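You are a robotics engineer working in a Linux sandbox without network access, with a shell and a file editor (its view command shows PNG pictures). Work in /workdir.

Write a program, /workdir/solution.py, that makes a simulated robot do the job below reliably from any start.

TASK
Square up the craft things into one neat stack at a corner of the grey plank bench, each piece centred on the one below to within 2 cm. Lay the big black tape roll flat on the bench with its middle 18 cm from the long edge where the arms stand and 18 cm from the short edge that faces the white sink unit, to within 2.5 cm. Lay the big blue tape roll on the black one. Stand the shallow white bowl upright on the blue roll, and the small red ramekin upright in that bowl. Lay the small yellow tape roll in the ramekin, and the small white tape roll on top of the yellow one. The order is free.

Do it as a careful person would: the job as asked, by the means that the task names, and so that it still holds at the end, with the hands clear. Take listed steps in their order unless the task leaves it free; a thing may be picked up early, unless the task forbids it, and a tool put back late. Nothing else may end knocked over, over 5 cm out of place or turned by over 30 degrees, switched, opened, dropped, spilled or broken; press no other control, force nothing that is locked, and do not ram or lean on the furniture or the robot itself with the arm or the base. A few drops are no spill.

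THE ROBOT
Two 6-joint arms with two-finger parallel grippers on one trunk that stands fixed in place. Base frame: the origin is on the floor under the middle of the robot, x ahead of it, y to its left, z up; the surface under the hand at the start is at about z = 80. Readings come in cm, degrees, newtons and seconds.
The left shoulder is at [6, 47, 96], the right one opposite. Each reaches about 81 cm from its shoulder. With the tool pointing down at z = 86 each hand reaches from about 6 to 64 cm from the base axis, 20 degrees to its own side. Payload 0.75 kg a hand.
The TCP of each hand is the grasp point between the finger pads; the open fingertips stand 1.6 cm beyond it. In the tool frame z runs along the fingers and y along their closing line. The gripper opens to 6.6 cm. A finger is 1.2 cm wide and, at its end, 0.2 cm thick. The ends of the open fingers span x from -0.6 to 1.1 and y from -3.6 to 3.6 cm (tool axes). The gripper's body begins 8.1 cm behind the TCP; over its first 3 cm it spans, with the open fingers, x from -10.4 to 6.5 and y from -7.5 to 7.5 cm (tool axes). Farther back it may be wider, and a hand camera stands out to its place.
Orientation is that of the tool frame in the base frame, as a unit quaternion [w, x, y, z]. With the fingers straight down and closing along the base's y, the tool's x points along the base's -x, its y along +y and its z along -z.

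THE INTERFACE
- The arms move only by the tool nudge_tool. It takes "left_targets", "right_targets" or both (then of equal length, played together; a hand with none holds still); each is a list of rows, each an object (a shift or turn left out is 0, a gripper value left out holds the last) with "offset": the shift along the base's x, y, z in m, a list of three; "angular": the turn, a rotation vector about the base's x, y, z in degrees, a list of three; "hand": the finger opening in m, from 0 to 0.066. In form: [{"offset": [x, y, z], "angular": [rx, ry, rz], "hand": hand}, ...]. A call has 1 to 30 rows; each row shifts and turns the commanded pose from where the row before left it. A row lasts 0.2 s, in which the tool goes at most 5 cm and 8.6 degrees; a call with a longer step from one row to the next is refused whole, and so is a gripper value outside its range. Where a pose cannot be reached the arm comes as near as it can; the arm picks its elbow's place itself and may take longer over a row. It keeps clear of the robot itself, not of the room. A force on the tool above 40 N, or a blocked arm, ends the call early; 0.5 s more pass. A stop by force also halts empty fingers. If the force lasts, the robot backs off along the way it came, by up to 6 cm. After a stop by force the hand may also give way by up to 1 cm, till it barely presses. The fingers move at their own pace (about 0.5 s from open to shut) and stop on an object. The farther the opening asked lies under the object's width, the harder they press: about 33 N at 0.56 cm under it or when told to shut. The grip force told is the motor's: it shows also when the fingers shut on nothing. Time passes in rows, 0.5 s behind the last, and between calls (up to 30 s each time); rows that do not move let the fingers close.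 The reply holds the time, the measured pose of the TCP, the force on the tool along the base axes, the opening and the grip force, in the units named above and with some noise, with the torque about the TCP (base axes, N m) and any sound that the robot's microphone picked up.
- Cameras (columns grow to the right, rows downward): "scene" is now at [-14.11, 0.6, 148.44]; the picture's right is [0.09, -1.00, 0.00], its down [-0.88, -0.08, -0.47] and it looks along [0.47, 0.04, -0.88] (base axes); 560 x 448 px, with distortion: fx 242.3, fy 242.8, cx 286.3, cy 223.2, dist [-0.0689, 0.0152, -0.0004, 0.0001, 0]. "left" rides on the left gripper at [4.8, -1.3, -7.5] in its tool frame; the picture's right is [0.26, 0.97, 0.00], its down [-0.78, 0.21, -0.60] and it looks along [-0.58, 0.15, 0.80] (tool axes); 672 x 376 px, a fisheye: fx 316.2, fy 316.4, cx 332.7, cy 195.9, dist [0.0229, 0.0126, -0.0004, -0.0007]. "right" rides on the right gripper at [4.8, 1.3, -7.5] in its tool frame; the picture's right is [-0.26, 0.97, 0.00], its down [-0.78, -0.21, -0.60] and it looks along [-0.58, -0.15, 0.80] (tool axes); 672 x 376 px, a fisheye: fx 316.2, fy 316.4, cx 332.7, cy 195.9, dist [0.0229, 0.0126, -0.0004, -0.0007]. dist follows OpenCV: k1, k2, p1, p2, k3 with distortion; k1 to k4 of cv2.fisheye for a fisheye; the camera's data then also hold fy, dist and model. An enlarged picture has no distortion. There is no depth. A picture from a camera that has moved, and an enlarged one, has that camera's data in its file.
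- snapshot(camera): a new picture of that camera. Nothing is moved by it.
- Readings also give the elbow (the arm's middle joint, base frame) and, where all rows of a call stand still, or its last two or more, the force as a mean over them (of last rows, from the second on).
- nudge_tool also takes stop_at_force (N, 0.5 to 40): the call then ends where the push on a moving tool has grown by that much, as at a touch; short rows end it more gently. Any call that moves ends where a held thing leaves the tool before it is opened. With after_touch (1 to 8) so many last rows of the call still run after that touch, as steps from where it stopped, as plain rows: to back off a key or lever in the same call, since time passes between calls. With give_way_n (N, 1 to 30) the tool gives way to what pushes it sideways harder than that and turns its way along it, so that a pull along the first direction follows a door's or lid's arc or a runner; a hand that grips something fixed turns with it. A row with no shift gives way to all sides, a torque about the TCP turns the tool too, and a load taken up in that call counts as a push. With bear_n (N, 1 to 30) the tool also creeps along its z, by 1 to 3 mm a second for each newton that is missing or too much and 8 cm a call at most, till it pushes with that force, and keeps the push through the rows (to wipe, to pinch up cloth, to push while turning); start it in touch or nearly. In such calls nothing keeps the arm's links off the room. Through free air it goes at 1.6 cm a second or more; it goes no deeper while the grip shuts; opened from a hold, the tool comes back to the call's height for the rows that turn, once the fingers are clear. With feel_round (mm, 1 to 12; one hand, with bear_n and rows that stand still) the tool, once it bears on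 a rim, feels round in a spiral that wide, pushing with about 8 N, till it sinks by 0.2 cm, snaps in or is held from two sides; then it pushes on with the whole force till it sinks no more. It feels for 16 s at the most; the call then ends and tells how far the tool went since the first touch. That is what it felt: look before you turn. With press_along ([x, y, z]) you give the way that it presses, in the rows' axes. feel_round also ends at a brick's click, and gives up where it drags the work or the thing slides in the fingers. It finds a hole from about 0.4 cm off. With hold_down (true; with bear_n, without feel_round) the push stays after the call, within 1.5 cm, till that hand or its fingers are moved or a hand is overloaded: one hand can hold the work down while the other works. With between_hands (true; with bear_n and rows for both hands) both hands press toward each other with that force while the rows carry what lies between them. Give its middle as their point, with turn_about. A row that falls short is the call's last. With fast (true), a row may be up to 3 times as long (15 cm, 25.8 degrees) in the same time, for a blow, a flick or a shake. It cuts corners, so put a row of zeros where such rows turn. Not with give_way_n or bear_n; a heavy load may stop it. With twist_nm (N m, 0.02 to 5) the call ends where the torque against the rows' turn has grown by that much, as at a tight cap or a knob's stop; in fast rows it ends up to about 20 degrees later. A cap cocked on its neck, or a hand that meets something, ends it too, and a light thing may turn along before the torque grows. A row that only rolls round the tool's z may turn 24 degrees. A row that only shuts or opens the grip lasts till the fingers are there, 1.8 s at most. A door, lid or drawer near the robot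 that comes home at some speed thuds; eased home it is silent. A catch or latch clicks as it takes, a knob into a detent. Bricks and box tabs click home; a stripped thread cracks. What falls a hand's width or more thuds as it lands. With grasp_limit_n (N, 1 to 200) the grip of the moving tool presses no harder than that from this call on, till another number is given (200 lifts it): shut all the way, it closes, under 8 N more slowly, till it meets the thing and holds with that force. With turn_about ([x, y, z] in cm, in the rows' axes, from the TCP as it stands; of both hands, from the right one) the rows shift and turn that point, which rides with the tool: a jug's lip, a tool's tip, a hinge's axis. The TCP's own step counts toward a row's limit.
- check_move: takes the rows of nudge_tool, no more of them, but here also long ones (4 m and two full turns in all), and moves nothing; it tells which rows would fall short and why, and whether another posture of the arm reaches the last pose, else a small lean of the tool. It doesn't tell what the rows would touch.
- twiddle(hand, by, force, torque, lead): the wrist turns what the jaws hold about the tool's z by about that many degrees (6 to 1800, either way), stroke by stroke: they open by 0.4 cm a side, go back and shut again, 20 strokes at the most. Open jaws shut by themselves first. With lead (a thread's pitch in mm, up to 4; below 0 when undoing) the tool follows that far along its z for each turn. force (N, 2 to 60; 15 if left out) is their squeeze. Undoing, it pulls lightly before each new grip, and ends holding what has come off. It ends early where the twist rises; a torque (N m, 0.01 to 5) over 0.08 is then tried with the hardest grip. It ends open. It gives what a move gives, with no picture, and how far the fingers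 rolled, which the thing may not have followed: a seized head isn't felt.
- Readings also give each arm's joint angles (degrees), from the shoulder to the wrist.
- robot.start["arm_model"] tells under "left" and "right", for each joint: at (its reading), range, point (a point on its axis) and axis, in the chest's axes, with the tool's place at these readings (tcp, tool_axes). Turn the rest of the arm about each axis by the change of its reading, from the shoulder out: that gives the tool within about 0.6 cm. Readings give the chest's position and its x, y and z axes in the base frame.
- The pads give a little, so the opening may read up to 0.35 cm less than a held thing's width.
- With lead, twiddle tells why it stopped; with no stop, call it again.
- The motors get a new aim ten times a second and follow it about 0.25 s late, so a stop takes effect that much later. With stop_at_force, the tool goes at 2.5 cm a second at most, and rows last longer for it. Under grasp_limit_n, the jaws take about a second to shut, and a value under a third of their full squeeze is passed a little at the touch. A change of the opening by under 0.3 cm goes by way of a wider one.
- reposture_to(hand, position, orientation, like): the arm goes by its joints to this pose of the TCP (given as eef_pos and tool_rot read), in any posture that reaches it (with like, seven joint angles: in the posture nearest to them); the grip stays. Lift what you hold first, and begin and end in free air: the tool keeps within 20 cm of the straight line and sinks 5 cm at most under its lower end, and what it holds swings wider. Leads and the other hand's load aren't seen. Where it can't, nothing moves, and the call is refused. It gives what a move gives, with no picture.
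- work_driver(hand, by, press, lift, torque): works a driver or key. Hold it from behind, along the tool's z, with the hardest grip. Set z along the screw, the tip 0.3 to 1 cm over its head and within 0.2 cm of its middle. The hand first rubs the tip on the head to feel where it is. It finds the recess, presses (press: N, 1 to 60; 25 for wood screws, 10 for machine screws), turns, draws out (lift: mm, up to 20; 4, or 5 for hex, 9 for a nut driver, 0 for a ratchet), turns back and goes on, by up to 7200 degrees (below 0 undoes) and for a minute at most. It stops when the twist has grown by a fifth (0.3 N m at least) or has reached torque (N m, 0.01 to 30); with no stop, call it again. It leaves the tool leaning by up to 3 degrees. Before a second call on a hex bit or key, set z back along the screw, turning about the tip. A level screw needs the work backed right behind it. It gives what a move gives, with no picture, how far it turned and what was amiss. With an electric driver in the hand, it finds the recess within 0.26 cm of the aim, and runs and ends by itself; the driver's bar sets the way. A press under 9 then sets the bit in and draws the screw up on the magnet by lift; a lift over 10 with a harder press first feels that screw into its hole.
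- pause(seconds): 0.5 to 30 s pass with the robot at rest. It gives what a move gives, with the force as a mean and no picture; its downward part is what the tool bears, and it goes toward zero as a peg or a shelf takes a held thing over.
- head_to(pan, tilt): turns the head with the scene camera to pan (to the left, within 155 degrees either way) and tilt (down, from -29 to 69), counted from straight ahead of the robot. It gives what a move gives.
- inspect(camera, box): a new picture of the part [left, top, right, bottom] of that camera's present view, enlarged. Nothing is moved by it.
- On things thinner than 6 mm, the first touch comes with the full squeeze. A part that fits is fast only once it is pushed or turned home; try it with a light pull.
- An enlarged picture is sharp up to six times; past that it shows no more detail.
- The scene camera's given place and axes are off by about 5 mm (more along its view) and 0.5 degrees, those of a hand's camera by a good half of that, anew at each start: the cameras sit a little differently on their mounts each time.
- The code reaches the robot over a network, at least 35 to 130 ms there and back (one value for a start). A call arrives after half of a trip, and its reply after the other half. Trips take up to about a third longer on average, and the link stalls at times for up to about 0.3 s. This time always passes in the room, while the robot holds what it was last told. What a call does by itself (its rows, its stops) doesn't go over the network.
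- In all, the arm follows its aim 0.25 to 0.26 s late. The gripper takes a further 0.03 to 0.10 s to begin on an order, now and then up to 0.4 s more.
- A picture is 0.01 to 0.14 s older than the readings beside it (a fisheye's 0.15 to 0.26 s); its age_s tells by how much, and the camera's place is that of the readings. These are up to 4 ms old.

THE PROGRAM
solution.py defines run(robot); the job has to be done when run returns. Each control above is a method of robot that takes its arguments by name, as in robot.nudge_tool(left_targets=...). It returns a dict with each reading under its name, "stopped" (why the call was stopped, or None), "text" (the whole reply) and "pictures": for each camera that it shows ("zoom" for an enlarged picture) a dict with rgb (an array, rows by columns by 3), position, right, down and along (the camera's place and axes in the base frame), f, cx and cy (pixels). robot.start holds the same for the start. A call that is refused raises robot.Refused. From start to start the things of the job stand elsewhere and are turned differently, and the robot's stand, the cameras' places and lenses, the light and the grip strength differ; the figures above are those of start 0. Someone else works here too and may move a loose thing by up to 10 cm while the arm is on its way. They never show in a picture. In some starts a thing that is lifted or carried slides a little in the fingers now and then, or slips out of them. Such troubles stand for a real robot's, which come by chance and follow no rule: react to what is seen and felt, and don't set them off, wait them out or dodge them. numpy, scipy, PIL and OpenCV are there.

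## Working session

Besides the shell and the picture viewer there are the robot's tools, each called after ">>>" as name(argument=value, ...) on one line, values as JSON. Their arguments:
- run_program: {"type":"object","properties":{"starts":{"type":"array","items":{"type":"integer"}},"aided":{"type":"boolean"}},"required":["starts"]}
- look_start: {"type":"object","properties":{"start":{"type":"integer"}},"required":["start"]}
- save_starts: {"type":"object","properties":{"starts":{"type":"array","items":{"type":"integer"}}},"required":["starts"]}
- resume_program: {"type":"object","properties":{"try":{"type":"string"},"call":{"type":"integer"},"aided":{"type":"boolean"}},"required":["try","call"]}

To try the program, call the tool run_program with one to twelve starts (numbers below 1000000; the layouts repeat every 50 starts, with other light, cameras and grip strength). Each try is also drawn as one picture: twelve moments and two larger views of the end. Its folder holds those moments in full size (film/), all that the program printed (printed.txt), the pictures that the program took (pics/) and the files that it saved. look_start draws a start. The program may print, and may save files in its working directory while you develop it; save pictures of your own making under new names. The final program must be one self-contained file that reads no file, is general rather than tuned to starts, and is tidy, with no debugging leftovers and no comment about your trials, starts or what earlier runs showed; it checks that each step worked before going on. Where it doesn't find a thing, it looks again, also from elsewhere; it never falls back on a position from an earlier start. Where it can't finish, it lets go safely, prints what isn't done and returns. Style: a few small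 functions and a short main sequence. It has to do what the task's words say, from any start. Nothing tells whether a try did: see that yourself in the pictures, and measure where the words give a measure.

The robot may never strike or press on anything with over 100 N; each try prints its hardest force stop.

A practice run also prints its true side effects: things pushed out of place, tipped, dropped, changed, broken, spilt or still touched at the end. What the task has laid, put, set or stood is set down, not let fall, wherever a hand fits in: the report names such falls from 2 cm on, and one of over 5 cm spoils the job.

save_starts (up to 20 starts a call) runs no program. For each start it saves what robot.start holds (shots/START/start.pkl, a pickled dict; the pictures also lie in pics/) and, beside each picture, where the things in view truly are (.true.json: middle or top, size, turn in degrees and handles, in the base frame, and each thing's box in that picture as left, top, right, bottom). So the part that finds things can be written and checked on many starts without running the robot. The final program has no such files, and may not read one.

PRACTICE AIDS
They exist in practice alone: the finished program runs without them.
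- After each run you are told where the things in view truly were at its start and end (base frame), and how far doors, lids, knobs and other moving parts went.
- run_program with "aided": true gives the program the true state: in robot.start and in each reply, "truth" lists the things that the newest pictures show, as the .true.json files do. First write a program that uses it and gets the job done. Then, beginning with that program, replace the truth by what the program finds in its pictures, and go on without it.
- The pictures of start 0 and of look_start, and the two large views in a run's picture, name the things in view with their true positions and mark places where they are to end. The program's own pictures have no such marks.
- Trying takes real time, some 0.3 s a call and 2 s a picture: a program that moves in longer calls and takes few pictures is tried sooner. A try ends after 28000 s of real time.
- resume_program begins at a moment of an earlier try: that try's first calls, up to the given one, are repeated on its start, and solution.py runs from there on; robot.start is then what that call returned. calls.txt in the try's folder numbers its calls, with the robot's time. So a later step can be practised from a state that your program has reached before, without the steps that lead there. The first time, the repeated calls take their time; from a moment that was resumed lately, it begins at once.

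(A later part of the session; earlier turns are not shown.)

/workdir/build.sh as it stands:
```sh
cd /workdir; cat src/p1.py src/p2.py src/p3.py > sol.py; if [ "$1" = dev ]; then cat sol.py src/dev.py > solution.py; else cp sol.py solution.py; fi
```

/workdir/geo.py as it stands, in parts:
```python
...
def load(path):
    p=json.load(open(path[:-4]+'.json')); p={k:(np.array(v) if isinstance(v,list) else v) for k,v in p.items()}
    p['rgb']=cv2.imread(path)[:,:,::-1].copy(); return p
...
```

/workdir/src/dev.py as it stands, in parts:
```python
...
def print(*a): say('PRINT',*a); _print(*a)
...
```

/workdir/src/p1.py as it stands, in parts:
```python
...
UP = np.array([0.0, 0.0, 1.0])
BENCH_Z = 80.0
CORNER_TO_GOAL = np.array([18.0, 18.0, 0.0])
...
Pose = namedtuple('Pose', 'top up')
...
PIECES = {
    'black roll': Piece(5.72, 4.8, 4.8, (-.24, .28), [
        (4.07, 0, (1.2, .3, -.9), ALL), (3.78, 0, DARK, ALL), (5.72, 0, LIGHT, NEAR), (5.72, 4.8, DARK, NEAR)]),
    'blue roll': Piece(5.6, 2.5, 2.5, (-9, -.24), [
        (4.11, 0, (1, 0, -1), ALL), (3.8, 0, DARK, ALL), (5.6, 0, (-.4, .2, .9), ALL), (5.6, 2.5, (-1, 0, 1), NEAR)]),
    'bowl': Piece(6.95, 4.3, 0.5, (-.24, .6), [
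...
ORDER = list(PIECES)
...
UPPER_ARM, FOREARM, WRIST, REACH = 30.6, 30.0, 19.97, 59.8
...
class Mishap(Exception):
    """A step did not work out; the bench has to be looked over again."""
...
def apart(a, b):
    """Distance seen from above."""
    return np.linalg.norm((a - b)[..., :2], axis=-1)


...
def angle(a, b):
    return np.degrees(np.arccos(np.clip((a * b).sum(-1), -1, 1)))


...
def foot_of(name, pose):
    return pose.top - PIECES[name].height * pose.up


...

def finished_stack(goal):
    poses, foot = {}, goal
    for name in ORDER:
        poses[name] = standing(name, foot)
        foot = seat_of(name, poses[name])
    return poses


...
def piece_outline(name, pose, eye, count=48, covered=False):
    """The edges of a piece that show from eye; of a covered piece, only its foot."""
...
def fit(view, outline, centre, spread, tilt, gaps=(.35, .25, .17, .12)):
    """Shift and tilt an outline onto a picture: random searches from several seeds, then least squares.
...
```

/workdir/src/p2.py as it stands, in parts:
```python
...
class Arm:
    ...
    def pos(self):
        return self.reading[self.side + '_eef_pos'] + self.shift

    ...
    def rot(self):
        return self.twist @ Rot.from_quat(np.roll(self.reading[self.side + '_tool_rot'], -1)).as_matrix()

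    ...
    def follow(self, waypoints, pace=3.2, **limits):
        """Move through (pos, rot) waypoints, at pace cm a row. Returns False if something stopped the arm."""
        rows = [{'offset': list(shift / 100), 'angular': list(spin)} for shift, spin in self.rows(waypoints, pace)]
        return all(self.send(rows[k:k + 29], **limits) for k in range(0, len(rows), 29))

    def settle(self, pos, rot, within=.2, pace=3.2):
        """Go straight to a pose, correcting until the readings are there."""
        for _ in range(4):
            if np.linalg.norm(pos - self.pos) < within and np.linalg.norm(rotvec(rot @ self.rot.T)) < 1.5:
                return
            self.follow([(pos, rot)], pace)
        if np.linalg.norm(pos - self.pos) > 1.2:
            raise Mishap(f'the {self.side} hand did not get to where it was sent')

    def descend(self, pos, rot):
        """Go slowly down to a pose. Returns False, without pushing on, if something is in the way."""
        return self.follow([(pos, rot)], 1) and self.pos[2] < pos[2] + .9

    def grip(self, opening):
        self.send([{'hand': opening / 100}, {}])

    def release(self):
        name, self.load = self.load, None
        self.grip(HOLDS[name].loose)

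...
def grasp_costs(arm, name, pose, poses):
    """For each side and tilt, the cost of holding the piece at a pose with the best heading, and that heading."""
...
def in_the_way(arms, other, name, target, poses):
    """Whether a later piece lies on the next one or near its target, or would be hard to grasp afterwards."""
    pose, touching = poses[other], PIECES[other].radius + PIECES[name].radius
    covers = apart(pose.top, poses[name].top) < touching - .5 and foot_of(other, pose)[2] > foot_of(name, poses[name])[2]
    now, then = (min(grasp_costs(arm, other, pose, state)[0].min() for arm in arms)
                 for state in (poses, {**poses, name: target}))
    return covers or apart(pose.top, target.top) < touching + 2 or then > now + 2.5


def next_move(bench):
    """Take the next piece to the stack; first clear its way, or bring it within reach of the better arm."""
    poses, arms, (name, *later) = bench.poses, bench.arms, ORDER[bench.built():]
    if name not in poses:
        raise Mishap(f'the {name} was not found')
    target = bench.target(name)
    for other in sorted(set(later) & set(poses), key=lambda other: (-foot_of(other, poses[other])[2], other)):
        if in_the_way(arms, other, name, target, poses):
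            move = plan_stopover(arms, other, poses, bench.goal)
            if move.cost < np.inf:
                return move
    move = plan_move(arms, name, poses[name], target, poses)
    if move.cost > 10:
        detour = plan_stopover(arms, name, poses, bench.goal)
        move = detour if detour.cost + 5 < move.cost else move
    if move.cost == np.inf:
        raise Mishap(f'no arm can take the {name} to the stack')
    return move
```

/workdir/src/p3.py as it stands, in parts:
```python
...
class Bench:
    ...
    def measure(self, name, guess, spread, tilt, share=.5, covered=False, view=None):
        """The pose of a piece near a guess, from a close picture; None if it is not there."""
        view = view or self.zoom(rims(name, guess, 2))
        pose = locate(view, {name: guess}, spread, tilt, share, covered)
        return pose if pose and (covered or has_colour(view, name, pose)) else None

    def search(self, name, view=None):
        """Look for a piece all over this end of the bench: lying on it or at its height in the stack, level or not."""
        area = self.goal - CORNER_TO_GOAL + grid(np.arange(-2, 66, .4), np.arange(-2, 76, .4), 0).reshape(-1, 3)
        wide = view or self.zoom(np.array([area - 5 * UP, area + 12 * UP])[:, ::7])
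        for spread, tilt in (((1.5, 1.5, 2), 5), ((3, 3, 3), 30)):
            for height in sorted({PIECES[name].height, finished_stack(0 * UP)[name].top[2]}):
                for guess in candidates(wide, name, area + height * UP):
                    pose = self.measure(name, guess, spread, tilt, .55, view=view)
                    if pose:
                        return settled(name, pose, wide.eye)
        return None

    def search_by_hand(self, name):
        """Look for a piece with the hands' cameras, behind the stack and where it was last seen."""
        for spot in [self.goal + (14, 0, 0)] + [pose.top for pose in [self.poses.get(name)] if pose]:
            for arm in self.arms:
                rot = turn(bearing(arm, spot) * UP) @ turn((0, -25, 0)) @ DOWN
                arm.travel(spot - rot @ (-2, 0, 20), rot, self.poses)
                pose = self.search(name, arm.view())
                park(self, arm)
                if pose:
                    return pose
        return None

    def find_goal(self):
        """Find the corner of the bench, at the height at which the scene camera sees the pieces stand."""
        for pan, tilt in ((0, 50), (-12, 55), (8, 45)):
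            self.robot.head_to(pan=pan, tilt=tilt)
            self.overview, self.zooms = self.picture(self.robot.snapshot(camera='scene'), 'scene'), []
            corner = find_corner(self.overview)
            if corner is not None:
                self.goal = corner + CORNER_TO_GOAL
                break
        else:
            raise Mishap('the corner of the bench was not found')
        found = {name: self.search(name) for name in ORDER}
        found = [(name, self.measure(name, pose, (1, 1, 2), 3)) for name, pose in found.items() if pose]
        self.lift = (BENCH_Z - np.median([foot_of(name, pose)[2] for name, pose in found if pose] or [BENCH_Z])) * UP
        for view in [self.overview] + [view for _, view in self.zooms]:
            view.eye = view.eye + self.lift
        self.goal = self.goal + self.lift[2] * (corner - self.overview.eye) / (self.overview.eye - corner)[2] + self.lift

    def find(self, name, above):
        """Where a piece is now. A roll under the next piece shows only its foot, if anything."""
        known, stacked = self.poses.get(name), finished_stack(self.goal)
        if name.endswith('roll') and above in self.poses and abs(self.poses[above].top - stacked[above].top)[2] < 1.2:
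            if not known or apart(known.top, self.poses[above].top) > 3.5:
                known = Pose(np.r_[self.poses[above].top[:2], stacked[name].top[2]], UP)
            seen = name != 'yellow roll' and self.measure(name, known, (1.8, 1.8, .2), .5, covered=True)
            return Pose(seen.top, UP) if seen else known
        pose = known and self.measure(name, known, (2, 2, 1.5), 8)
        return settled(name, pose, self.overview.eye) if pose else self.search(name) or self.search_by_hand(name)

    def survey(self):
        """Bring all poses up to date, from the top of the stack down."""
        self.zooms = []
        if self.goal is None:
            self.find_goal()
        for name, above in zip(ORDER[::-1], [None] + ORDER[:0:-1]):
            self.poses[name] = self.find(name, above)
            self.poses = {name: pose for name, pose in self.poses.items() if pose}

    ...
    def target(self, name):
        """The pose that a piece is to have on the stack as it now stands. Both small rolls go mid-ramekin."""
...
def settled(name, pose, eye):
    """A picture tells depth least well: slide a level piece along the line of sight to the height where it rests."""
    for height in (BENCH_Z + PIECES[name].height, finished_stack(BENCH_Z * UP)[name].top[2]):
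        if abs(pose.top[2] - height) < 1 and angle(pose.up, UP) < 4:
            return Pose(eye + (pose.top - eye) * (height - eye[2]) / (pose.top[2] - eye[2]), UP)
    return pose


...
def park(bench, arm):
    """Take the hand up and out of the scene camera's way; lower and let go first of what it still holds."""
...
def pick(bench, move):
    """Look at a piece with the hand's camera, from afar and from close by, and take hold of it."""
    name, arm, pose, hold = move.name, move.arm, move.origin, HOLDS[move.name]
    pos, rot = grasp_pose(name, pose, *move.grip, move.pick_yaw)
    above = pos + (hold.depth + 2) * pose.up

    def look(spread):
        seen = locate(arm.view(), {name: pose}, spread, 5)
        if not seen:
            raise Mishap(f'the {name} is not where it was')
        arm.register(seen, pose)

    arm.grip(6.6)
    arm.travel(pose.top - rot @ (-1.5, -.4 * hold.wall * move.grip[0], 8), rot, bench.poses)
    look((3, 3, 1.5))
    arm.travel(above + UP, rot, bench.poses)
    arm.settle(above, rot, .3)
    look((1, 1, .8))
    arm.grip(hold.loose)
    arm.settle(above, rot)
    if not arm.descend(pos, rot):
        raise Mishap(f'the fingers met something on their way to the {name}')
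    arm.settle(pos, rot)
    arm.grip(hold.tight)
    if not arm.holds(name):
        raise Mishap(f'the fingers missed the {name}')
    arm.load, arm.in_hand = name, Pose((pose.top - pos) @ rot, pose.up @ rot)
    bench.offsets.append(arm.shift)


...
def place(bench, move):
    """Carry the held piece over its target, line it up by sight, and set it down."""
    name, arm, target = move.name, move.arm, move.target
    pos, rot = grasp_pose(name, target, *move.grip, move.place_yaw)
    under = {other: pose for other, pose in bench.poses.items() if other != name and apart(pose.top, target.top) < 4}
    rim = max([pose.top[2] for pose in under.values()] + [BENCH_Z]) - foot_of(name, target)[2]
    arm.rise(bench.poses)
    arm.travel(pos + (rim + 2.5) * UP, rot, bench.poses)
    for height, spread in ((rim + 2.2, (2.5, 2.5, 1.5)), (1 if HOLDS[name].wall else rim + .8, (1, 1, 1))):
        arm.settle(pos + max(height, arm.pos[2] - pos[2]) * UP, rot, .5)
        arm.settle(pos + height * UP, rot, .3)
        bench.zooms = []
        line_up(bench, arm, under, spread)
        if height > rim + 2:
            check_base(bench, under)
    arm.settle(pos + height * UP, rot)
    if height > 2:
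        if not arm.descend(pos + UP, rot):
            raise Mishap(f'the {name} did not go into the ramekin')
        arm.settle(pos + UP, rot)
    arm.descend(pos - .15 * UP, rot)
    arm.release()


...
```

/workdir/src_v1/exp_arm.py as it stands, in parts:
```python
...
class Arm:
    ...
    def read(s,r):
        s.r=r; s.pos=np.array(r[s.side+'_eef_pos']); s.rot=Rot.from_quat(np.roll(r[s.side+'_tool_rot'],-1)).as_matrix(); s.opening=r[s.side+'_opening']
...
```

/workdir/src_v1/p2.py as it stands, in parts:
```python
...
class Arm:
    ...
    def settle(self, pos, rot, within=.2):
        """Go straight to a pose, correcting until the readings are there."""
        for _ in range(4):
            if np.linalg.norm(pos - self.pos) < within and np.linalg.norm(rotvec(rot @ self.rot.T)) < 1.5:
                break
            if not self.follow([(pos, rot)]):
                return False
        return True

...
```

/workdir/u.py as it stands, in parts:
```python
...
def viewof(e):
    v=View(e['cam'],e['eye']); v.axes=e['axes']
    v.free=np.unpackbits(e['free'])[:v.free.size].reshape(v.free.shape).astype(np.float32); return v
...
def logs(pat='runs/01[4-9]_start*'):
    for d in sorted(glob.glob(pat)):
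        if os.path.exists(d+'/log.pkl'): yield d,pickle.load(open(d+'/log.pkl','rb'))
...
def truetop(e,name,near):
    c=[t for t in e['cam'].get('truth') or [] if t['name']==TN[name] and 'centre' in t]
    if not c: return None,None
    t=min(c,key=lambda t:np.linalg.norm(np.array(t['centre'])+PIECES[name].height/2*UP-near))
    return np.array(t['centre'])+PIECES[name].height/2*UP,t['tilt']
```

```bash
cd /workdir && python3 - <<'E'
p=open('src/p1.py').read()
p=p.replace('''def finished_stack(goal):''','''def covers(upper, lower, poses):
    """Whether one piece lies on or in another."""
    overlap = PIECES[upper].radius + PIECES[lower].radius - apart(poses[upper].top, poses[lower].top)
    return overlap > .5 and foot_of(upper, poses[upper])[2] > foot_of(lower, poses[lower])[2] + .2


def slide(point, eye, height):
    """Move a point along the line of sight to a height."""
    return eye + (point - eye) * (height - eye[2]) / (point[2] - eye[2])


def finished_stack(goal):''')
open('src/p1.py','w').write(p)
p=open('src/p2.py').read()
a=p.index("    pose, touching = poses[other]"); b=p.index("def next_move")
p=p[:a]+'''    crowds = apart(poses[other].top, target.top) < PIECES[other].radius + PIECES[name].radius + 2
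    now, then = (min(grasp_costs(arm, other, poses[other], state)[0].min() for arm in arms)
                 for state in (poses, {**poses, name: target}))
    return covers(other, name, poses) or crowds or then > now + 2.5


'''+p[b:]
open('src/p2.py','w').write(p)
p=open('src/p3.py').read()
p=p.replace("""                    if pose:
                        return settled(name, pose, wide.eye)
""","""                    if pose:
                        return pose
""")
p=p.replace("""                pose = self.search(name, arm.view())
                park(self, arm)
                if pose:
                    return pose
""","""                view = arm.view()
                park(self, arm)
                pose = self.search(name, view)
                if pose:
                    return settled(name, pose, view.eye)
""")
a=p.index("        found = {name: self.search(name)"); b=p.index("    def survey")
p=p[:a]+'''        found = {name: self.search(name) for name in ORDER}
        heights = [foot_of(name, pose)[2] for name, pose in found.items() if pose]
        self.lift = (BENCH_Z - np.median(heights or [BENCH_Z])) * UP
        for view in [self.overview] + [view for _, view in self.zooms]:
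            view.eye = view.eye + self.lift
        self.goal = slide(corner + self.lift, self.overview.eye, BENCH_Z) + CORNER_TO_GOAL

    def find(self, name, above):
        """Where a piece is now. A roll under the next piece shows only its foot, if anything."""
        known, stacked = self.poses.get(name), finished_stack(self.goal)
        if name.endswith('roll') and above in self.poses and abs(self.poses[above].top - stacked[above].top)[2] < 1.2:
            if not known or apart(known.top, self.poses[above].top) > 3.5:
                known = Pose(np.r_[self.poses[above].top[:2], stacked[name].top[2]], UP)
            seen = name != 'yellow roll' and self.measure(name, known, (1.8, 1.8, .2), .5, covered=True)
            return Pose(seen.top, UP) if seen else known
        pose = known and self.measure(name, known, (2, 2, 1.5), 8) or self.search(name)
        if pose:
            return settled(name, pose, self.overview.eye)
        if known and any(covers(other, name, self.poses) for other in self.poses):
            return known
        return self.search_by_hand(name)

'''+p[b:]
p=p.replace("Pose(eye + (pose.top - eye) * (height - eye[2]) / (pose.top[2] - eye[2]), UP)","Pose(slide(pose.top, eye, height), UP)")
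open('src/p3.py','w').write(p)
E
bash build.sh dev; python3 -c "import solution"; awk 'length>120{print FILENAME": "FNR": "length}' sol.py; wc -l sol.py
```

```text
831 sol.py
```

>>> run_program(starts=[83,90,55], aided=true)

```text
start 83: the program ran to its end; ended at 370 s after 287 calls; force stops 0; side effects: none; picture: runs/015_start83/film.png
truly, at the start (base frame, cm): duct tape middle [41.4, -2.6, 82.4], turned 90.0 degrees; masking tape middle [61.9, -34.8, 81.2], turned -35.0 degrees; shallow bowl middle [58.6, 9.1, 82.2], turned 22.0 degrees; ramekin middle [67.9, -15.0, 82.3], turned 101.0 degrees; dish top [58.6, 9.1, 80.5], turned 22.0 degrees; insulating tape middle [39.0, 16.0, 80.9], turned -44.0 degrees; insulating tape middle [42.5, -39.1, 80.9], turned -22.0 degrees
truly, at the end (base frame, cm): duct tape middle [38.5, -24.5, 82.4], turned 74.0 degrees; bench top top [62.5, 37.0, 80.0], turned -90.0 degrees; masking tape middle [38.2, -24.3, 86.0], turned -10.0 degrees; shallow bowl middle [38.2, -24.3, 89.5], turned -73.0 degrees; ramekin middle [37.5, -23.9, 90.1], turned 149.0 degrees; dish top [38.2, -24.3, 87.8], turned -73.0 degrees; insulating tape middle [37.6, -23.6, 89.5], turned -83.0 degrees; ramekin top [37.5, -23.9, 88.6], turned 149.0 degrees; insulating tape middle [37.6, -23.8, 91.4], turned 44.0 degrees
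truly, parts that move: air pump dial turns from 0 (shut) to 90 (open) degrees: 0 at the start, 0 to 0 on the way, 0 at the end
Trying again: the yellow roll is not where it was.
The stack is done.
blaR10 bluR10 bowL10* bowR5 ramR40 yelL0* yelL0* yelR0 whiR0

start 90: the program ran to its end; ended at 288 s after 228 calls; force stops 3, the hardest at 40 N; side effects: none; picture: runs/015_start90/film.png
truly, at the start (base frame, cm): duct tape middle [35.8, 15.1, 82.4], turned 1.0 degrees; bench top top [67.5, 62.0, 80.0], turned -90.0 degrees; masking tape middle [67.4, -11.4, 81.2], turned -62.0 degrees; shallow bowl middle [63.9, 31.0, 82.2], turned 170.0 degrees; ramekin middle [59.3, 3.0, 82.3], turned -94.0 degrees; dish top [63.9, 31.0, 80.5], turned 170.0 degrees; insulating tape middle [40.6, 32.9, 80.9], turned 167.0 degrees; ramekin top [59.3, 3.0, 80.8], turned -94.0 degrees; insulating tape middle [48.6, -14.0, 80.9], turned 6.0 degrees
truly, at the end (base frame, cm): duct tape middle [43.3, -0.2, 82.4], turned 44.0 degrees; bench top top [67.5, 62.0, 80.0], turned -90.0 degrees; masking tape middle [43.5, 0.0, 86.0], turned -8.0 degrees; shallow bowl middle [43.6, 0.0, 89.5], turned 149.0 degrees; ramekin middle [43.3, 0.0, 90.1], turned -123.0 degrees; dish top [43.6, 0.0, 87.8], turned 149.0 degrees; insulating tape middle [43.2, 0.0, 89.5], turned 139.0 degrees; ramekin top [43.3, 0.0, 88.6], turned -123.0 degrees; insulating tape middle [43.0, -0.3, 91.4], turned 5.0 degrees
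truly, parts that move: air pump dial turns from 0 (shut) to 90 (open) degrees: 0 at the start, 0 to 0 on the way, 0 at the end
Trying again: the black roll is not where it was.
STOPPED place c211 (right hand): the force on the tool passed its limit 
STOPPED place c212 (right hand): the force on the tool passed its limit 
STOPPED place c214 (right hand): the force on the tool passed its limit 
The stack is done.
blaL15 blaL5 bluR40 bowL10 ramL35 yelL15 whiR15

start 55: the program ran to its end; ended at 363 s after 260 calls; force stops 0; side effects: none; picture: runs/015_start55/film.png
truly, at the start (base frame, cm): duct tape middle [30.0, 10.0, 82.4], turned 61.0 degrees; bench top top [67.5, 57.0, 80.0], turned -90.0 degrees; masking tape middle [62.6, -18.6, 81.2], turned -88.0 degrees; shallow bowl middle [69.8, 17.7, 82.2], turned 3.0 degrees; ramekin middle [61.8, 2.8, 82.3], turned -1.0 degrees; dish top [69.8, 17.7, 80.5], turned 3.0 degrees; insulating tape middle [30.7, 32.2, 80.9], turned -52.0 degrees; ramekin top [61.8, 2.8, 80.8], turned -1.0 degrees; insulating tape middle [42.8, -18.5, 80.9], turned -176.0 degrees
truly, at the end (base frame, cm): duct tape middle [43.6, -4.8, 82.4], turned 76.0 degrees; bench top top [67.5, 57.0, 80.0], turned -90.0 degrees; masking tape middle [43.5, -4.8, 86.0], turned -36.0 degrees; shallow bowl middle [43.9, -5.0, 89.5], turned -44.0 degrees; ramekin middle [43.5, -5.2, 90.1], turned -43.0 degrees; dish top [43.9, -5.0, 87.8], turned -44.0 degrees; insulating tape middle [43.5, -5.2, 89.5], turned -166.0 degrees; ramekin top [43.5, -5.2, 88.6], turned -43.0 degrees; insulating tape middle [43.5, -5.0, 91.4], turned 151.0 degrees
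truly, parts that move: air pump dial turns from 0 (shut) to 90 (open) degrees: 0 at the start, 0 to 0 on the way, 0 at the end
The stack is done.
blaR20 bluR20 whiR0* bowL30 ramL40 yelL5* yelR10 whiR10
```

```bash
cd /workdir && ls runs | tail -4 && grep -v "survey \(zoom\|foot\)" runs/015_start90/log.txt | cut -c1-150 | tail -44
```

```text
014_start6
015_start55
015_start83
015_start90
 239 built 5 goal [42.85  0.42 80.  ] whi[ 48.2 -13.5  81.9] yel[42.7  0.6 90.5] ram[42.9  0.5 92.4] bow[43.2  0.5 91.6] blu[43.   0.5 87.3] bla[42.8 
 239 MOVE white roll right cost 9.0 [-1, 15] yaw 53 52 to [42.93  0.5  92.4 ] 0.0s
 241       c196 grip 3 cmd [0. 0. 0.] miss  F [1.0, -0.3, 0.0] o 6.59
 245       c197 travel 20 cmd [ 25.66  29.94 -25.5 ] miss [-0.02 -0.6  -0.86] F [-15.2, -11.9, 0.5] o 6.59
 245    #76 pick hand ['white roll'] d [ 0.1  -0.33 -0.26] up [-0.03  0.04] q 1.00/1.00 
 247       c199 travel 5 cmd [ 2.17  3.47 -2.8 ] miss [-0.08  0.13 -0.01] F [-15.2, -13.7, 1.3] o 6.59
 248       c200 settle 2 cmd [ 0.08 -0.13 -0.99] miss [0.22 0.32 0.37] F [-3.8, -2.2, 4.6] o 6.59
 249       c201 settle 2 cmd [-0.22 -0.32 -0.37] miss [0.01 0.21 0.04] F [3.9, 3.5, 5.5] o 6.59
 249    #77 pick hand ['white roll'] d [-0.04  0.1   0.04] up [-0. -0.] q 0.93/1.00 
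 251       c203 grip 3 cmd [0. 0. 0.] miss  F [3.3, 3.2, 5.3] o 0.0
 252       c204 descend 4 cmd [-0.05 -0.11 -2.54] miss [ 0.   -0.07  0.27] F [3.4, 2.9, 5.9] o 0.0
 253       c205 settle 2 cmd [-0.    0.07 -0.27] miss [-0.09 -0.15 -0.21] F [-5.6, -4.1, 3.8] o 0.0
 254       c206 settle 2 cmd [0.09 0.15 0.21] miss [-0.17 -0.2  -0.31] F [-16.5, -13.0, 2.0] o 0.0
 255       c207 settle 3 cmd [0.62 0.54 2.51] miss [ 0.    0.   -0.06] F [-3.7, -2.5, -6.4] o 0.0
 261       c208 grip 3 cmd [0. 0. 0.] miss  F [0.4, 1.4, -5.9] o 1.66
 261   picked, shift [-0.32  0.29  0.14] twist [ 1.91  1.72 -0.  ] opening 1.66
 262       c209 rise 2 cmd [0.   0.   2.34] miss [ 0.    0.03 -0.83] F [-2.1, -0.9, -10.5] o 1.63
 265       c210 travel 12 cmd [-5.47 13.78 12.35] miss [0.66 0.15 0.19] F [-22.4, -28.4, -11.0] o 1.65
 266       c211 settle 3 cmd [-0.73 -0.24  2.58] miss [ 0.29  0.18 -0.02] F [14.4, 18.0, 8.2] o 1.66
 266 STOPPED stopped in row 3 (right hand): the force on the tool passed its limit at 40 N (the readings are from after the stop); the commanded pose 
 266 PRINT STOPPED place c211 (right hand): the force on the tool passed its limit 
 268       c212 settle 2 cmd [-0.29 -0.18 -1.96] miss [ 0.07 -0.01 -1.54] F [11.5, 15.7, 5.9] o 1.66
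 268 STOPPED stopped in row 2 (right hand): the force on the tool passed its limit at 40 N (the readings are from after the stop); the commanded pose 
 268 PRINT STOPPED place c212 (right hand): the force on the tool passed its limit 
 269       c213 settle 2 cmd [-0.07  0.01  1.54] miss [ 0.07 -0.04 -1.57] F [8.0, 9.4, -3.2] o 1.66
 270       c214 settle 2 cmd [-0.07  0.04  1.57] miss [-0.01  0.01 -0.63] F [-18.0, -24.0, -7.5] o 1.66
 270 STOPPED stopped in row 2 (right hand): the force on the tool passed its limit at 40 N (the readings are from after the stop); the commanded pose 
 270 PRINT STOPPED place c214 (right hand): the force on the tool passed its limit 
 271       c215 settle 2 cmd [ 0.01 -0.01  0.63] miss [ 0.04  0.07 -0.79] F [9.0, 12.5, 5.6] o 1.66
 271    #78 place hand ['bowl', 'ramekin'] d [0.07 0.01 0.05] up [-0.02 -0.  ] q 0.42/0.42 
 271    #79 place foot ['blue roll'] d [-0.02  0.    0.01] up [0. 0.] q 1.00/1.00 
 273       c218 settle 2 cmd [-0.06 -0.07  0.  ] miss [ 0.02 -0.14 -1.74] F [15.6, 20.2, -0.4] o 1.64
 275       c219 settle 2 cmd [-0.02  0.14  1.74] miss [0.14 0.13 0.14] F [8.6, 10.6, -1.8] o 1.64
 276       c220 settle 2 cmd [-0.14 -0.13 -0.69] miss [-0.04 -0.04 -0.08] F [1.2, 0.9, -6.9] o 1.64
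 276    #80 place hand ['bowl', 'ramekin'] d [-0.04 -0.05 -0.01] up [ 0. -0.] q 0.42/0.42 
 278       c222 descend 3 cmd [ 0.01 -0.01 -1.63] miss [-0.08  0.    0.13] F [7.5, 9.8, -4.1] o 1.62
 279       c223 descend 4 cmd [-0.   -0.1  -3.81] miss [-0.08 -0.02  0.29] F [-6.0, -5.4, 3.3] o 1.55
 280       c224 grip 3 cmd [0. 0. 0.] miss  F [1.5, 2.3, 4.7] o 0.0
 280   placed, shift [-0.26  0.34  0.09] twist [ 1.77  3.01 -0.03] miss [-0.21 -0.06 -0.03]
 282       c225 rise 5 cmd [0.05 0.07 4.17] miss [-0.02 -0.09 -0.27] F [-19.8, -27.4, -8.2] o 0.0
 288       c226 travel 25 cmd [-22.12 -47.21  17.  ] miss [0.52 0.15 2.52] F [3.2, 2.2, -9.8] o 0.0
 288 PRINT The stack is done.
 288 PRINT blaL15 blaL5 bluR40 bowL10 ramL35 yelL15 whiR15
 288 END goal [42.85  0.42 80.  ] whi[42.6  0.2 92.4] yel[42.7  0.6 90.5] ram[42.9  0.5 92.4] bow[43.2  0.5 91.6] blu[43.   0.5 87.4] bla[42.3  0.3 85
```

```bash
cd /workdir && cat > t18.py <<'E'
from u import *
import collections
rows=[];M=collections.defaultdict(list)
for d in sorted(glob.glob(sys.argv[1])):
    if not os.path.exists(d+'/mot.pkl'): continue
    for m in pickle.load(open(d+'/mot.pkl','rb')):
        s=m['side']; r=m['r']; pos=np.array(r[s+'_eef_pos']); rot=Rot.from_quat(np.roll(r[s+'_tool_rot'],-1)).as_matrix()
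        w=pos-WRIST*rot[:,2]; span=np.linalg.norm(w-(6,47 if s=='left' else -47,96))
        rows.append((span,np.linalg.norm(r[s+'_force']),bool(r['stopped'])))
        if m['who']!='grip' and not r['stopped']: M[m['stage'],m['who']].append(pos-m['goal'])
rows=np.array(rows)
for lo,hi in zip((0,45,50,53,55,56,57,58,59,59.5,60),(45,50,53,55,56,57,58,59,59.5,60,70)):
    k=(rows[:,0]>lo)&(rows[:,0]<=hi)
    if k.any(): print(lo,hi,k.sum(),np.percentile(rows[k,1],[50,90,100]),'stops',int(rows[k,2].sum()))
for k,v in M.items():
    v=np.array(v); print(k,len(v),'xy',np.percentile(apart(v,0),[50,90,100]),'z',np.percentile(v[:,2],[0,10,50,90,100]))
E
python3 t18.py 'runs/015*'
```

```text
0 45 161 [ 8.22 15.14 20.73] stops 0
45 50 59 [ 8.62 20.58 24.16] stops 0
50 53 50 [ 9.91 23.59 24.9 ] stops 0
53 55 92 [11.28 25.51 31.47] stops 0
55 56 58 [12.12 28.58 34.77] stops 0
56 57 58 [11.44 27.99 34.54] stops 0
57 58 39 [16.22 32.64 37.84] stops 0
58 59 27 [19.24 34.42 34.89] stops 2
59.5 60 2 [31.14 36.47 37.81] stops 1
60 70 1 [33.54 33.54 33.54] stops 0
('park', 'rise') 30 xy [0.2  0.3  0.46] z [-0.8  -0.54 -0.32 -0.01  0.14]
('park', 'travel') 30 xy [0.56 0.89 0.96] z [1.03 1.21 2.09 2.81 3.49]
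('pick', 'travel') 48 xy [0.33 0.62 0.75] z [-1.46 -1.05 -0.32  0.07  0.5 ]
('pick', 'settle') 125 xy [0.16 0.32 0.56] z [-0.57 -0.31 -0.05  0.38  0.66]
('pick', 'descend') 22 xy [0.22 0.4  0.56] z [-0.15 -0.    0.35  0.63  0.78]
('place', 'rise') 22 xy [0.28 0.54 0.64] z [-1.52 -1.06 -0.66 -0.37 -0.26]
('place', 'travel') 22 xy [0.68 0.94 1.43] z [-0.69 -0.23  0.87  2.1   3.74]
('place', 'settle') 125 xy [0.14 0.32 0.48] z [-1.74 -0.35 -0.01  0.42  0.63]
('place', 'descend') 28 xy [0.1  0.36 0.49] z [-0.68  0.07  0.24  0.49  0.6 ]
```

```bash
cd /workdir && grep -v "survey \(zoom\|foot\)" runs/015_start83/log.txt | cut -c1-140 | awk '/MOVE ramekin/{f=1} f{print} /MOVE yellow/{exit}' | tail -22; cat > ev.py <<'E'
# per run: true offset of each piece from its seat at every survey (only changes shown)
from u import *
for d,L in logs(sys.argv[1]):
    prev={};out=[]
    for e in L:
        if e['stage']!='survey' or not e['cam'].get('truth'): continue
        n=list(e['guesses'])[-1]
        if not e['ok']: continue
        t,tilt=truetop(e,n,e['fit'][0])
        if t is None or np.linalg.norm(t-e['fit'][0])>3: continue
        if n in prev and np.linalg.norm(t-prev[n])>.25:
            i=ORDER.index(n); rel=t-prev[ORDER[i-1]] if i and t[2]>86 else None
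            out.append('%s@%d'%(n[:3],e['t'])+('(%.1f,%.1f)'%tuple(rel[:2]) if rel is not None else ' by %.1f'%apart(t,prev[n]))+('~%d'%tilt if tilt else ''))
        prev[n]=t
    print(d[5:],' '.join(out))
E
python3 ev.py 'runs/01[45]*'
```

```text
 188       c153 settle 3 cmd [-0.29 -0.29 -2.8 ] miss [-0.2   0.07 -0.35] F [9.5, 6.3, 4.5] o 2.4
 189       c154 settle 2 cmd [ 0.2  -0.07  0.35] miss [-0.34 -0.19 -0.41] F [-13.0, -6.0, 4.3] o 2.4
 190       c155 grip 3 cmd [0. 0. 0.] miss  F [-24.8, -11.6, 3.0] o 0.83
 190   picked, shift [-0.66  1.37  0.23] twist [ 0.05 -1.68  0.  ] opening 0.83
 192       c156 rise 4 cmd [0.45 0.22 6.31] miss [ 0.   -0.09 -1.09] F [-2.2, -0.9, -11.4] o 0.76
 196       c157 travel 17 cmd [-27.12  -7.68  12.81] miss [1.29 0.62 3.74] F [15.5, 6.9, -1.8] o 0.75
 196       c158 settle 2 cmd [-1.29 -0.62  0.  ] miss [ 0.   -0.12  0.06] F [16.8, 4.7, -1.2] o 0.75
 198       c159 settle 4 cmd [ 0.09  0.16 -5.61] miss [-0.22 -0.06  0.09] F [3.0, -0.3, 3.9] o 0.75
 198    #58 place zoom ['ramekin'] d [ 0.31 -1.32 -0.53] up [-0.07 -0.03] q 0.77/1.00 
 198    #59 place foot ['blue roll'] d [ 0.01 -0.   -0.01] up [-0. -0.] q 1.00/1.00 
 199       c162 settle 2 cmd [-0.13  1.36  0.  ] miss [-0.37 -0.31 -0.49] F [-14.6, -6.1, -5.6] o 0.75
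 200       c163 settle 2 cmd [0.37 0.31 0.49] miss [-0.17  0.04 -0.06] F [-14.0, -4.8, -4.3] o 0.75
 201       c164 settle 3 cmd [ 0.17 -0.04 -4.59] miss [0.38 0.28 0.57] F [2.5, 0.7, 5.6] o 0.75
 202       c165 settle 2 cmd [-0.38 -0.28 -0.57] miss [ 0.05 -0.05 -0.01] F [4.6, -0.6, 5.5] o 0.75
 202    #60 place zoom ['ramekin'] d [ 0.07  0.05 -0.03] up [-0.01  0.01] q 0.76/1.00 
 204       c167 descend 3 cmd [-0.12  0.   -1.16] miss [-0.07  0.17  0.13] F [1.5, 1.5, 6.1] o 0.75
 206       c168 grip 3 cmd [0. 0. 0.] miss  F [1.5, 1.3, 1.7] o 2.36
 206   placed, shift [-0.23  0.12 -0.19] twist [ 1.51 -5.7   0.02] miss [-0.09  0.17 -0.05]
 207       c169 rise 4 cmd [0.04 0.02 6.07] miss [-0.09 -0.19 -0.61] F [-0.3, 0.2, -11.6] o 2.36
 211       c170 travel 15 cmd [-19.78 -20.66  14.67] miss [0.49 0.25 1.03] F [2.0, 1.2, -10.2] o 2.36
 211 built 4 goal [ 38.08 -23.63  80.  ] whi[ 42.  -38.   81.9] yel[38.7 16.9 81.9] ram[ 37.1 -23.1  92.4] bow[ 37.7 -23.4  91.6] blu[ 37.8 
 211 MOVE yellow roll left cost 0.7 [-1, 0] yaw -43 -62 to [30.68  0.47 81.9 ] 1.1s
014_start19 bla@56 by 13.4 blu@97(0.1,0.1) bow@139(0.2,-0.2) ram@181(0.1,0.0) yel@221 by 19.6 yel@270(-0.2,0.4) whi@313(0.1,-0.4)
014_start2 bla@41 by 16.1 blu@74(0.1,0.3) whi@116 by 27.0 bow@152(0.1,0.1) ram@194(0.3,0.0) yel@237(0.4,-0.1) whi@262 by 0.7 whi@307(0.3,0.1)
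014_start24 bla@46 by 8.8 blu@65 by 6.5 blu@93 by 0.3 blu@134(0.0,0.0) whi@170 by 11.6 bow@203(0.0,-0.1) ram@249(0.7,0.2) bow@249(0.4,0.2) yel@289(-0.1,0.1) whi@331(0.2,-0.3)
014_start25 bla@48 by 14.7 blu@81(0.0,0.2) whi@113 by 5.2 bow@127 by 7.1 bow@168(0.2,-0.1) ram@210(0.6,-0.1) bow@210(0.5,0.0) yel@250 by 18.0 yel@295(0.0,0.0) whi@335(-0.3,-0.1)
014_start33 bla@53 by 22.5 blu@86(-0.1,0.0) bow@132 by 28.9 bow@176(1.4,-1.0) bow@210(0.2,-0.1) ram@251(-0.3,0.1) yel@288 by 20.2 yel@334(0.0,0.0) whi@378(-0.3,0.5)
014_start40 bla@47 by 15.6 blu@86(-0.3,-0.1) bow@125(0.0,0.0) ram@164(-0.1,0.0) yel@210(0.0,0.0) whi@259(0.0,-0.2)
014_start47 bla@32 by 9.6 bla@63 by 6.4 blu@97(0.1,0.1) bow@133 by 12.3 bow@173(0.3,-0.1) ram@217(-0.1,0.3) yel@266(-0.1,0.1) whi@308(0.0,0.2)
014_start48 bla@54 by 14.2 blu@94(-0.2,-0.1) ram@136 by 10.1 whi@169 by 7.4 bow@212(0.3,0.0) ram@254(1.0,0.2) bow@254(0.6,0.5) yel@292 by 17.8 yel@336(0.0,0.0) whi@377(0.2,-0.1)
014_start5 bla@43 by 18.0 blu@80(0.0,0.0) bow@119(0.2,-0.3) ram@160(0.1,0.0) yel@197 by 27.0 yel@242(0.1,0.1) whi@287(0.1,0.0)
014_start6 bla@44 by 10.1 blu@80(0.2,0.0) bow@117(0.2,0.0) ram@153(0.6,-0.2) bow@153(0.6,-0.4) yel@195(0.1,0.2) whi@231(0.0,-0.1)
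015_start55 bla@55 by 20.1 blu@96(-0.1,0.0) whi@134 by 10.4 bow@174(0.4,-0.2) ram@225(-0.4,-0.2) yel@263 by 27.3 yel@316(0.0,0.0) whi@362(0.0,0.2)
015_start83 bla@51 by 22.1 blu@86(-0.3,0.2) bow@129 by 28.5 bow@167(0.0,0.0) ram@210(-0.8,0.4) yel@230 by 7.1 yel@272 by 23.6 yel@323(0.2,0.3) whi@369(0.0,-0.2)
015_start90 bla@32 by 6.2 bla@71 by 11.7 blu@116(0.1,0.3) bow@152(0.2,-0.1) ram@194(-0.3,0.0) yel@238(-0.1,0.0) whi@287(-0.2,-0.3)
```

```bash
cd /workdir && cat > t19.py <<'E'
from u import *
import collections,multiprocessing as mp
def work(d):
    L=pickle.load(open(d+'/log.pkl','rb')); out=[]; raw={}; off=None
    for k,e in enumerate(L):
        n=list(e['guesses'])[-1]
        if e['cam'].get('model') or e.get('covered') or k<6 or not e['ok']: continue
        g=Pose(*e['guesses'][n]); v=viewof(e)
        if e['stage']=='survey':
            t,_=truetop(e,n,e['fit'][0])
            if t is not None and t[2]<86 and np.linalg.norm(t-e['fit'][0])<3: raw[n]=(e,t)
        elif e['stage']=='place':
            f=fit(v,piece_outline(n,g,v.eye),g.top,e['spread'],e['tilt']); t,tilt=truetop(e,n,f[0])
            if f[2]<.5: continue
            e0,t0=raw[n]; v0=viewof(e0); f0=fit(v0,piece_outline(n,Pose(e0['fit'][0],UP),v0.eye),e0['fit'][0],(1,1,1.5),6)
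            out.append((n,e['spread'][0]>2,f[0][2]-t[2],g.top[2]-t[2],f0[0][2]-t0[2],angle(f[1]@g.up,UP),tilt,d[5:]))
    return out
if __name__=='__main__':
    with mp.Pool(2) as P: R=sum(P.map(work,sorted(glob.glob(sys.argv[1]))),[])
    for n in ORDER[:4]:
        for first in (True,False):
            x=np.array([r[2:7] for r in R if r[0]==n and r[1]==first])
            print(n,first,len(x),'fit dz %.2f+-%.2f | arm dz %.2f+-%.2f | bench dz %.2f+-%.2f | fit-bench %.2f+-%.2f | tilt err %.1f true %.1f'%(x[:,0].mean(),x[:,0].std(),x[:,1].mean(),x[:,1].std(),x[:,2].mean(),x[:,2].std(),(x[:,0]-x[:,2]).mean(),(x[:,0]-x[:,2]).std(),abs(x[:,3]-x[:,4]).mean(),x[:,4].mean()))
    print(np.array([r[2:7] for r in R if r[0]=='ramekin' and not r[1]]).T)
E
OMP_NUM_THREADS=1 python3 t19.py 'runs/01[45]*'
```

```text
black roll True 13 fit dz -0.02+-0.08 | arm dz -0.08+-0.19 | bench dz -0.01+-0.11 | fit-bench -0.01+-0.09 | tilt err 0.4 true 1.0
black roll False 13 fit dz 0.04+-0.07 | arm dz 0.06+-0.09 | bench dz -0.01+-0.11 | fit-bench 0.05+-0.11 | tilt err 0.4 true 0.6
blue roll True 13 fit dz -0.22+-0.07 | arm dz -0.09+-0.30 | bench dz -0.19+-0.13 | fit-bench -0.03+-0.14 | tilt err 0.3 true 1.2
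blue roll False 13 fit dz -0.19+-0.09 | arm dz -0.13+-0.10 | bench dz -0.19+-0.13 | fit-bench -0.00+-0.11 | tilt err 0.4 true 0.4
bowl True 17 fit dz 0.01+-0.07 | arm dz 0.20+-0.38 | bench dz 0.04+-0.12 | fit-bench -0.03+-0.10 | tilt err 0.5 true 2.8
bowl False 16 fit dz 0.05+-0.08 | arm dz 0.18+-0.26 | bench dz 0.04+-0.12 | fit-bench 0.01+-0.13 | tilt err 0.4 true 0.8
ramekin True 14 fit dz -0.18+-0.20 | arm dz 0.27+-0.46 | bench dz -0.00+-0.14 | fit-bench -0.18+-0.23 | tilt err 0.3 true 4.3
ramekin False 14 fit dz -0.28+-0.17 | arm dz 0.17+-0.32 | bench dz -0.00+-0.14 | fit-bench -0.28+-0.18 | tilt err 0.3 true 1.1
[[-0.5  -0.33 -0.23 -0.13 -0.42 -0.46 -0.34  0.14 -0.26 -0.31 -0.23 -0.18 -0.55 -0.18]
 [-0.05  0.29  0.31  0.5   0.08  0.17  0.11  0.94  0.18 -0.05  0.37  0.04 -0.52 -0.04]
 [-0.23 -0.1  -0.01  0.04  0.05  0.14  0.03  0.2   0.04 -0.2   0.23 -0.22 -0.02  0.02]
 [ 1.43  1.38  0.85  1.07  2.05  1.19  1.38  0.95  0.74  1.23  0.99  0.54  0.79  0.49]
 [ 2.    1.    1.    1.    2.    1.    2.    1.    1.    2.    1.    0.    1.    0.  ]]
```

```bash
cd /workdir && python3 - <<'E'
p=open('src/p2.py').read()
p=p.replace('''        """Go slowly down to a pose. Returns False, without pushing on, if something is in the way."""
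        return self.follow([(pos, rot)], 1) and self.pos[2] < pos[2] + .9
''','''        """Go slowly down to a pose. Returns False, without pushing on, if the hand stays above it."""
        self.follow([(pos, rot)], 1)
        return self.pos[2] < pos[2] + 1.1
''')
p=p.replace("def settle(self, pos, rot, within=.2, pace=3.2):","def settle(self, pos, rot, within=.25):").replace("self.follow([(pos, rot)], pace)","self.follow([(pos, rot)])")
open('src/p2.py','w').write(p)
p=open('src/p3.py').read()
p=p.replace("""    arm.settle(pos, rot)
    arm.grip(hold.tight)""","""    arm.settle(pos, rot, .37)
    arm.grip(hold.tight)""")
p=p.replace("arm.settle(above, rot, .3)","arm.settle(above, rot, .5)")
p=p.replace("""        arm.settle(pos + max(height, arm.pos[2] - pos[2]) * UP, rot, .5)
        arm.settle(pos + height * UP, rot, .3)
""","""        arm.settle(pos + max(height, arm.pos[2] - pos[2]) * UP, rot, .5)
        arm.settle(pos + height * UP, rot, .45)
""")
p=p.replace("""    if height > 2:
        if not arm.descend(pos + UP, rot):
            raise Mishap(f'the {name} did not go into the ramekin')
        arm.settle(pos + UP, rot)
    arm.descend(pos - .15 * UP, rot)
    arm.release()
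""","""    if not arm.descend(pos - .2 * UP, rot) and height > 2:
        raise Mishap(f'the {name} did not go into the ramekin')
    arm.release()
""")
open('src/p3.py','w').write(p)
E
bash build.sh dev; python3 -c "import solution"
```

```text
(no output)
```

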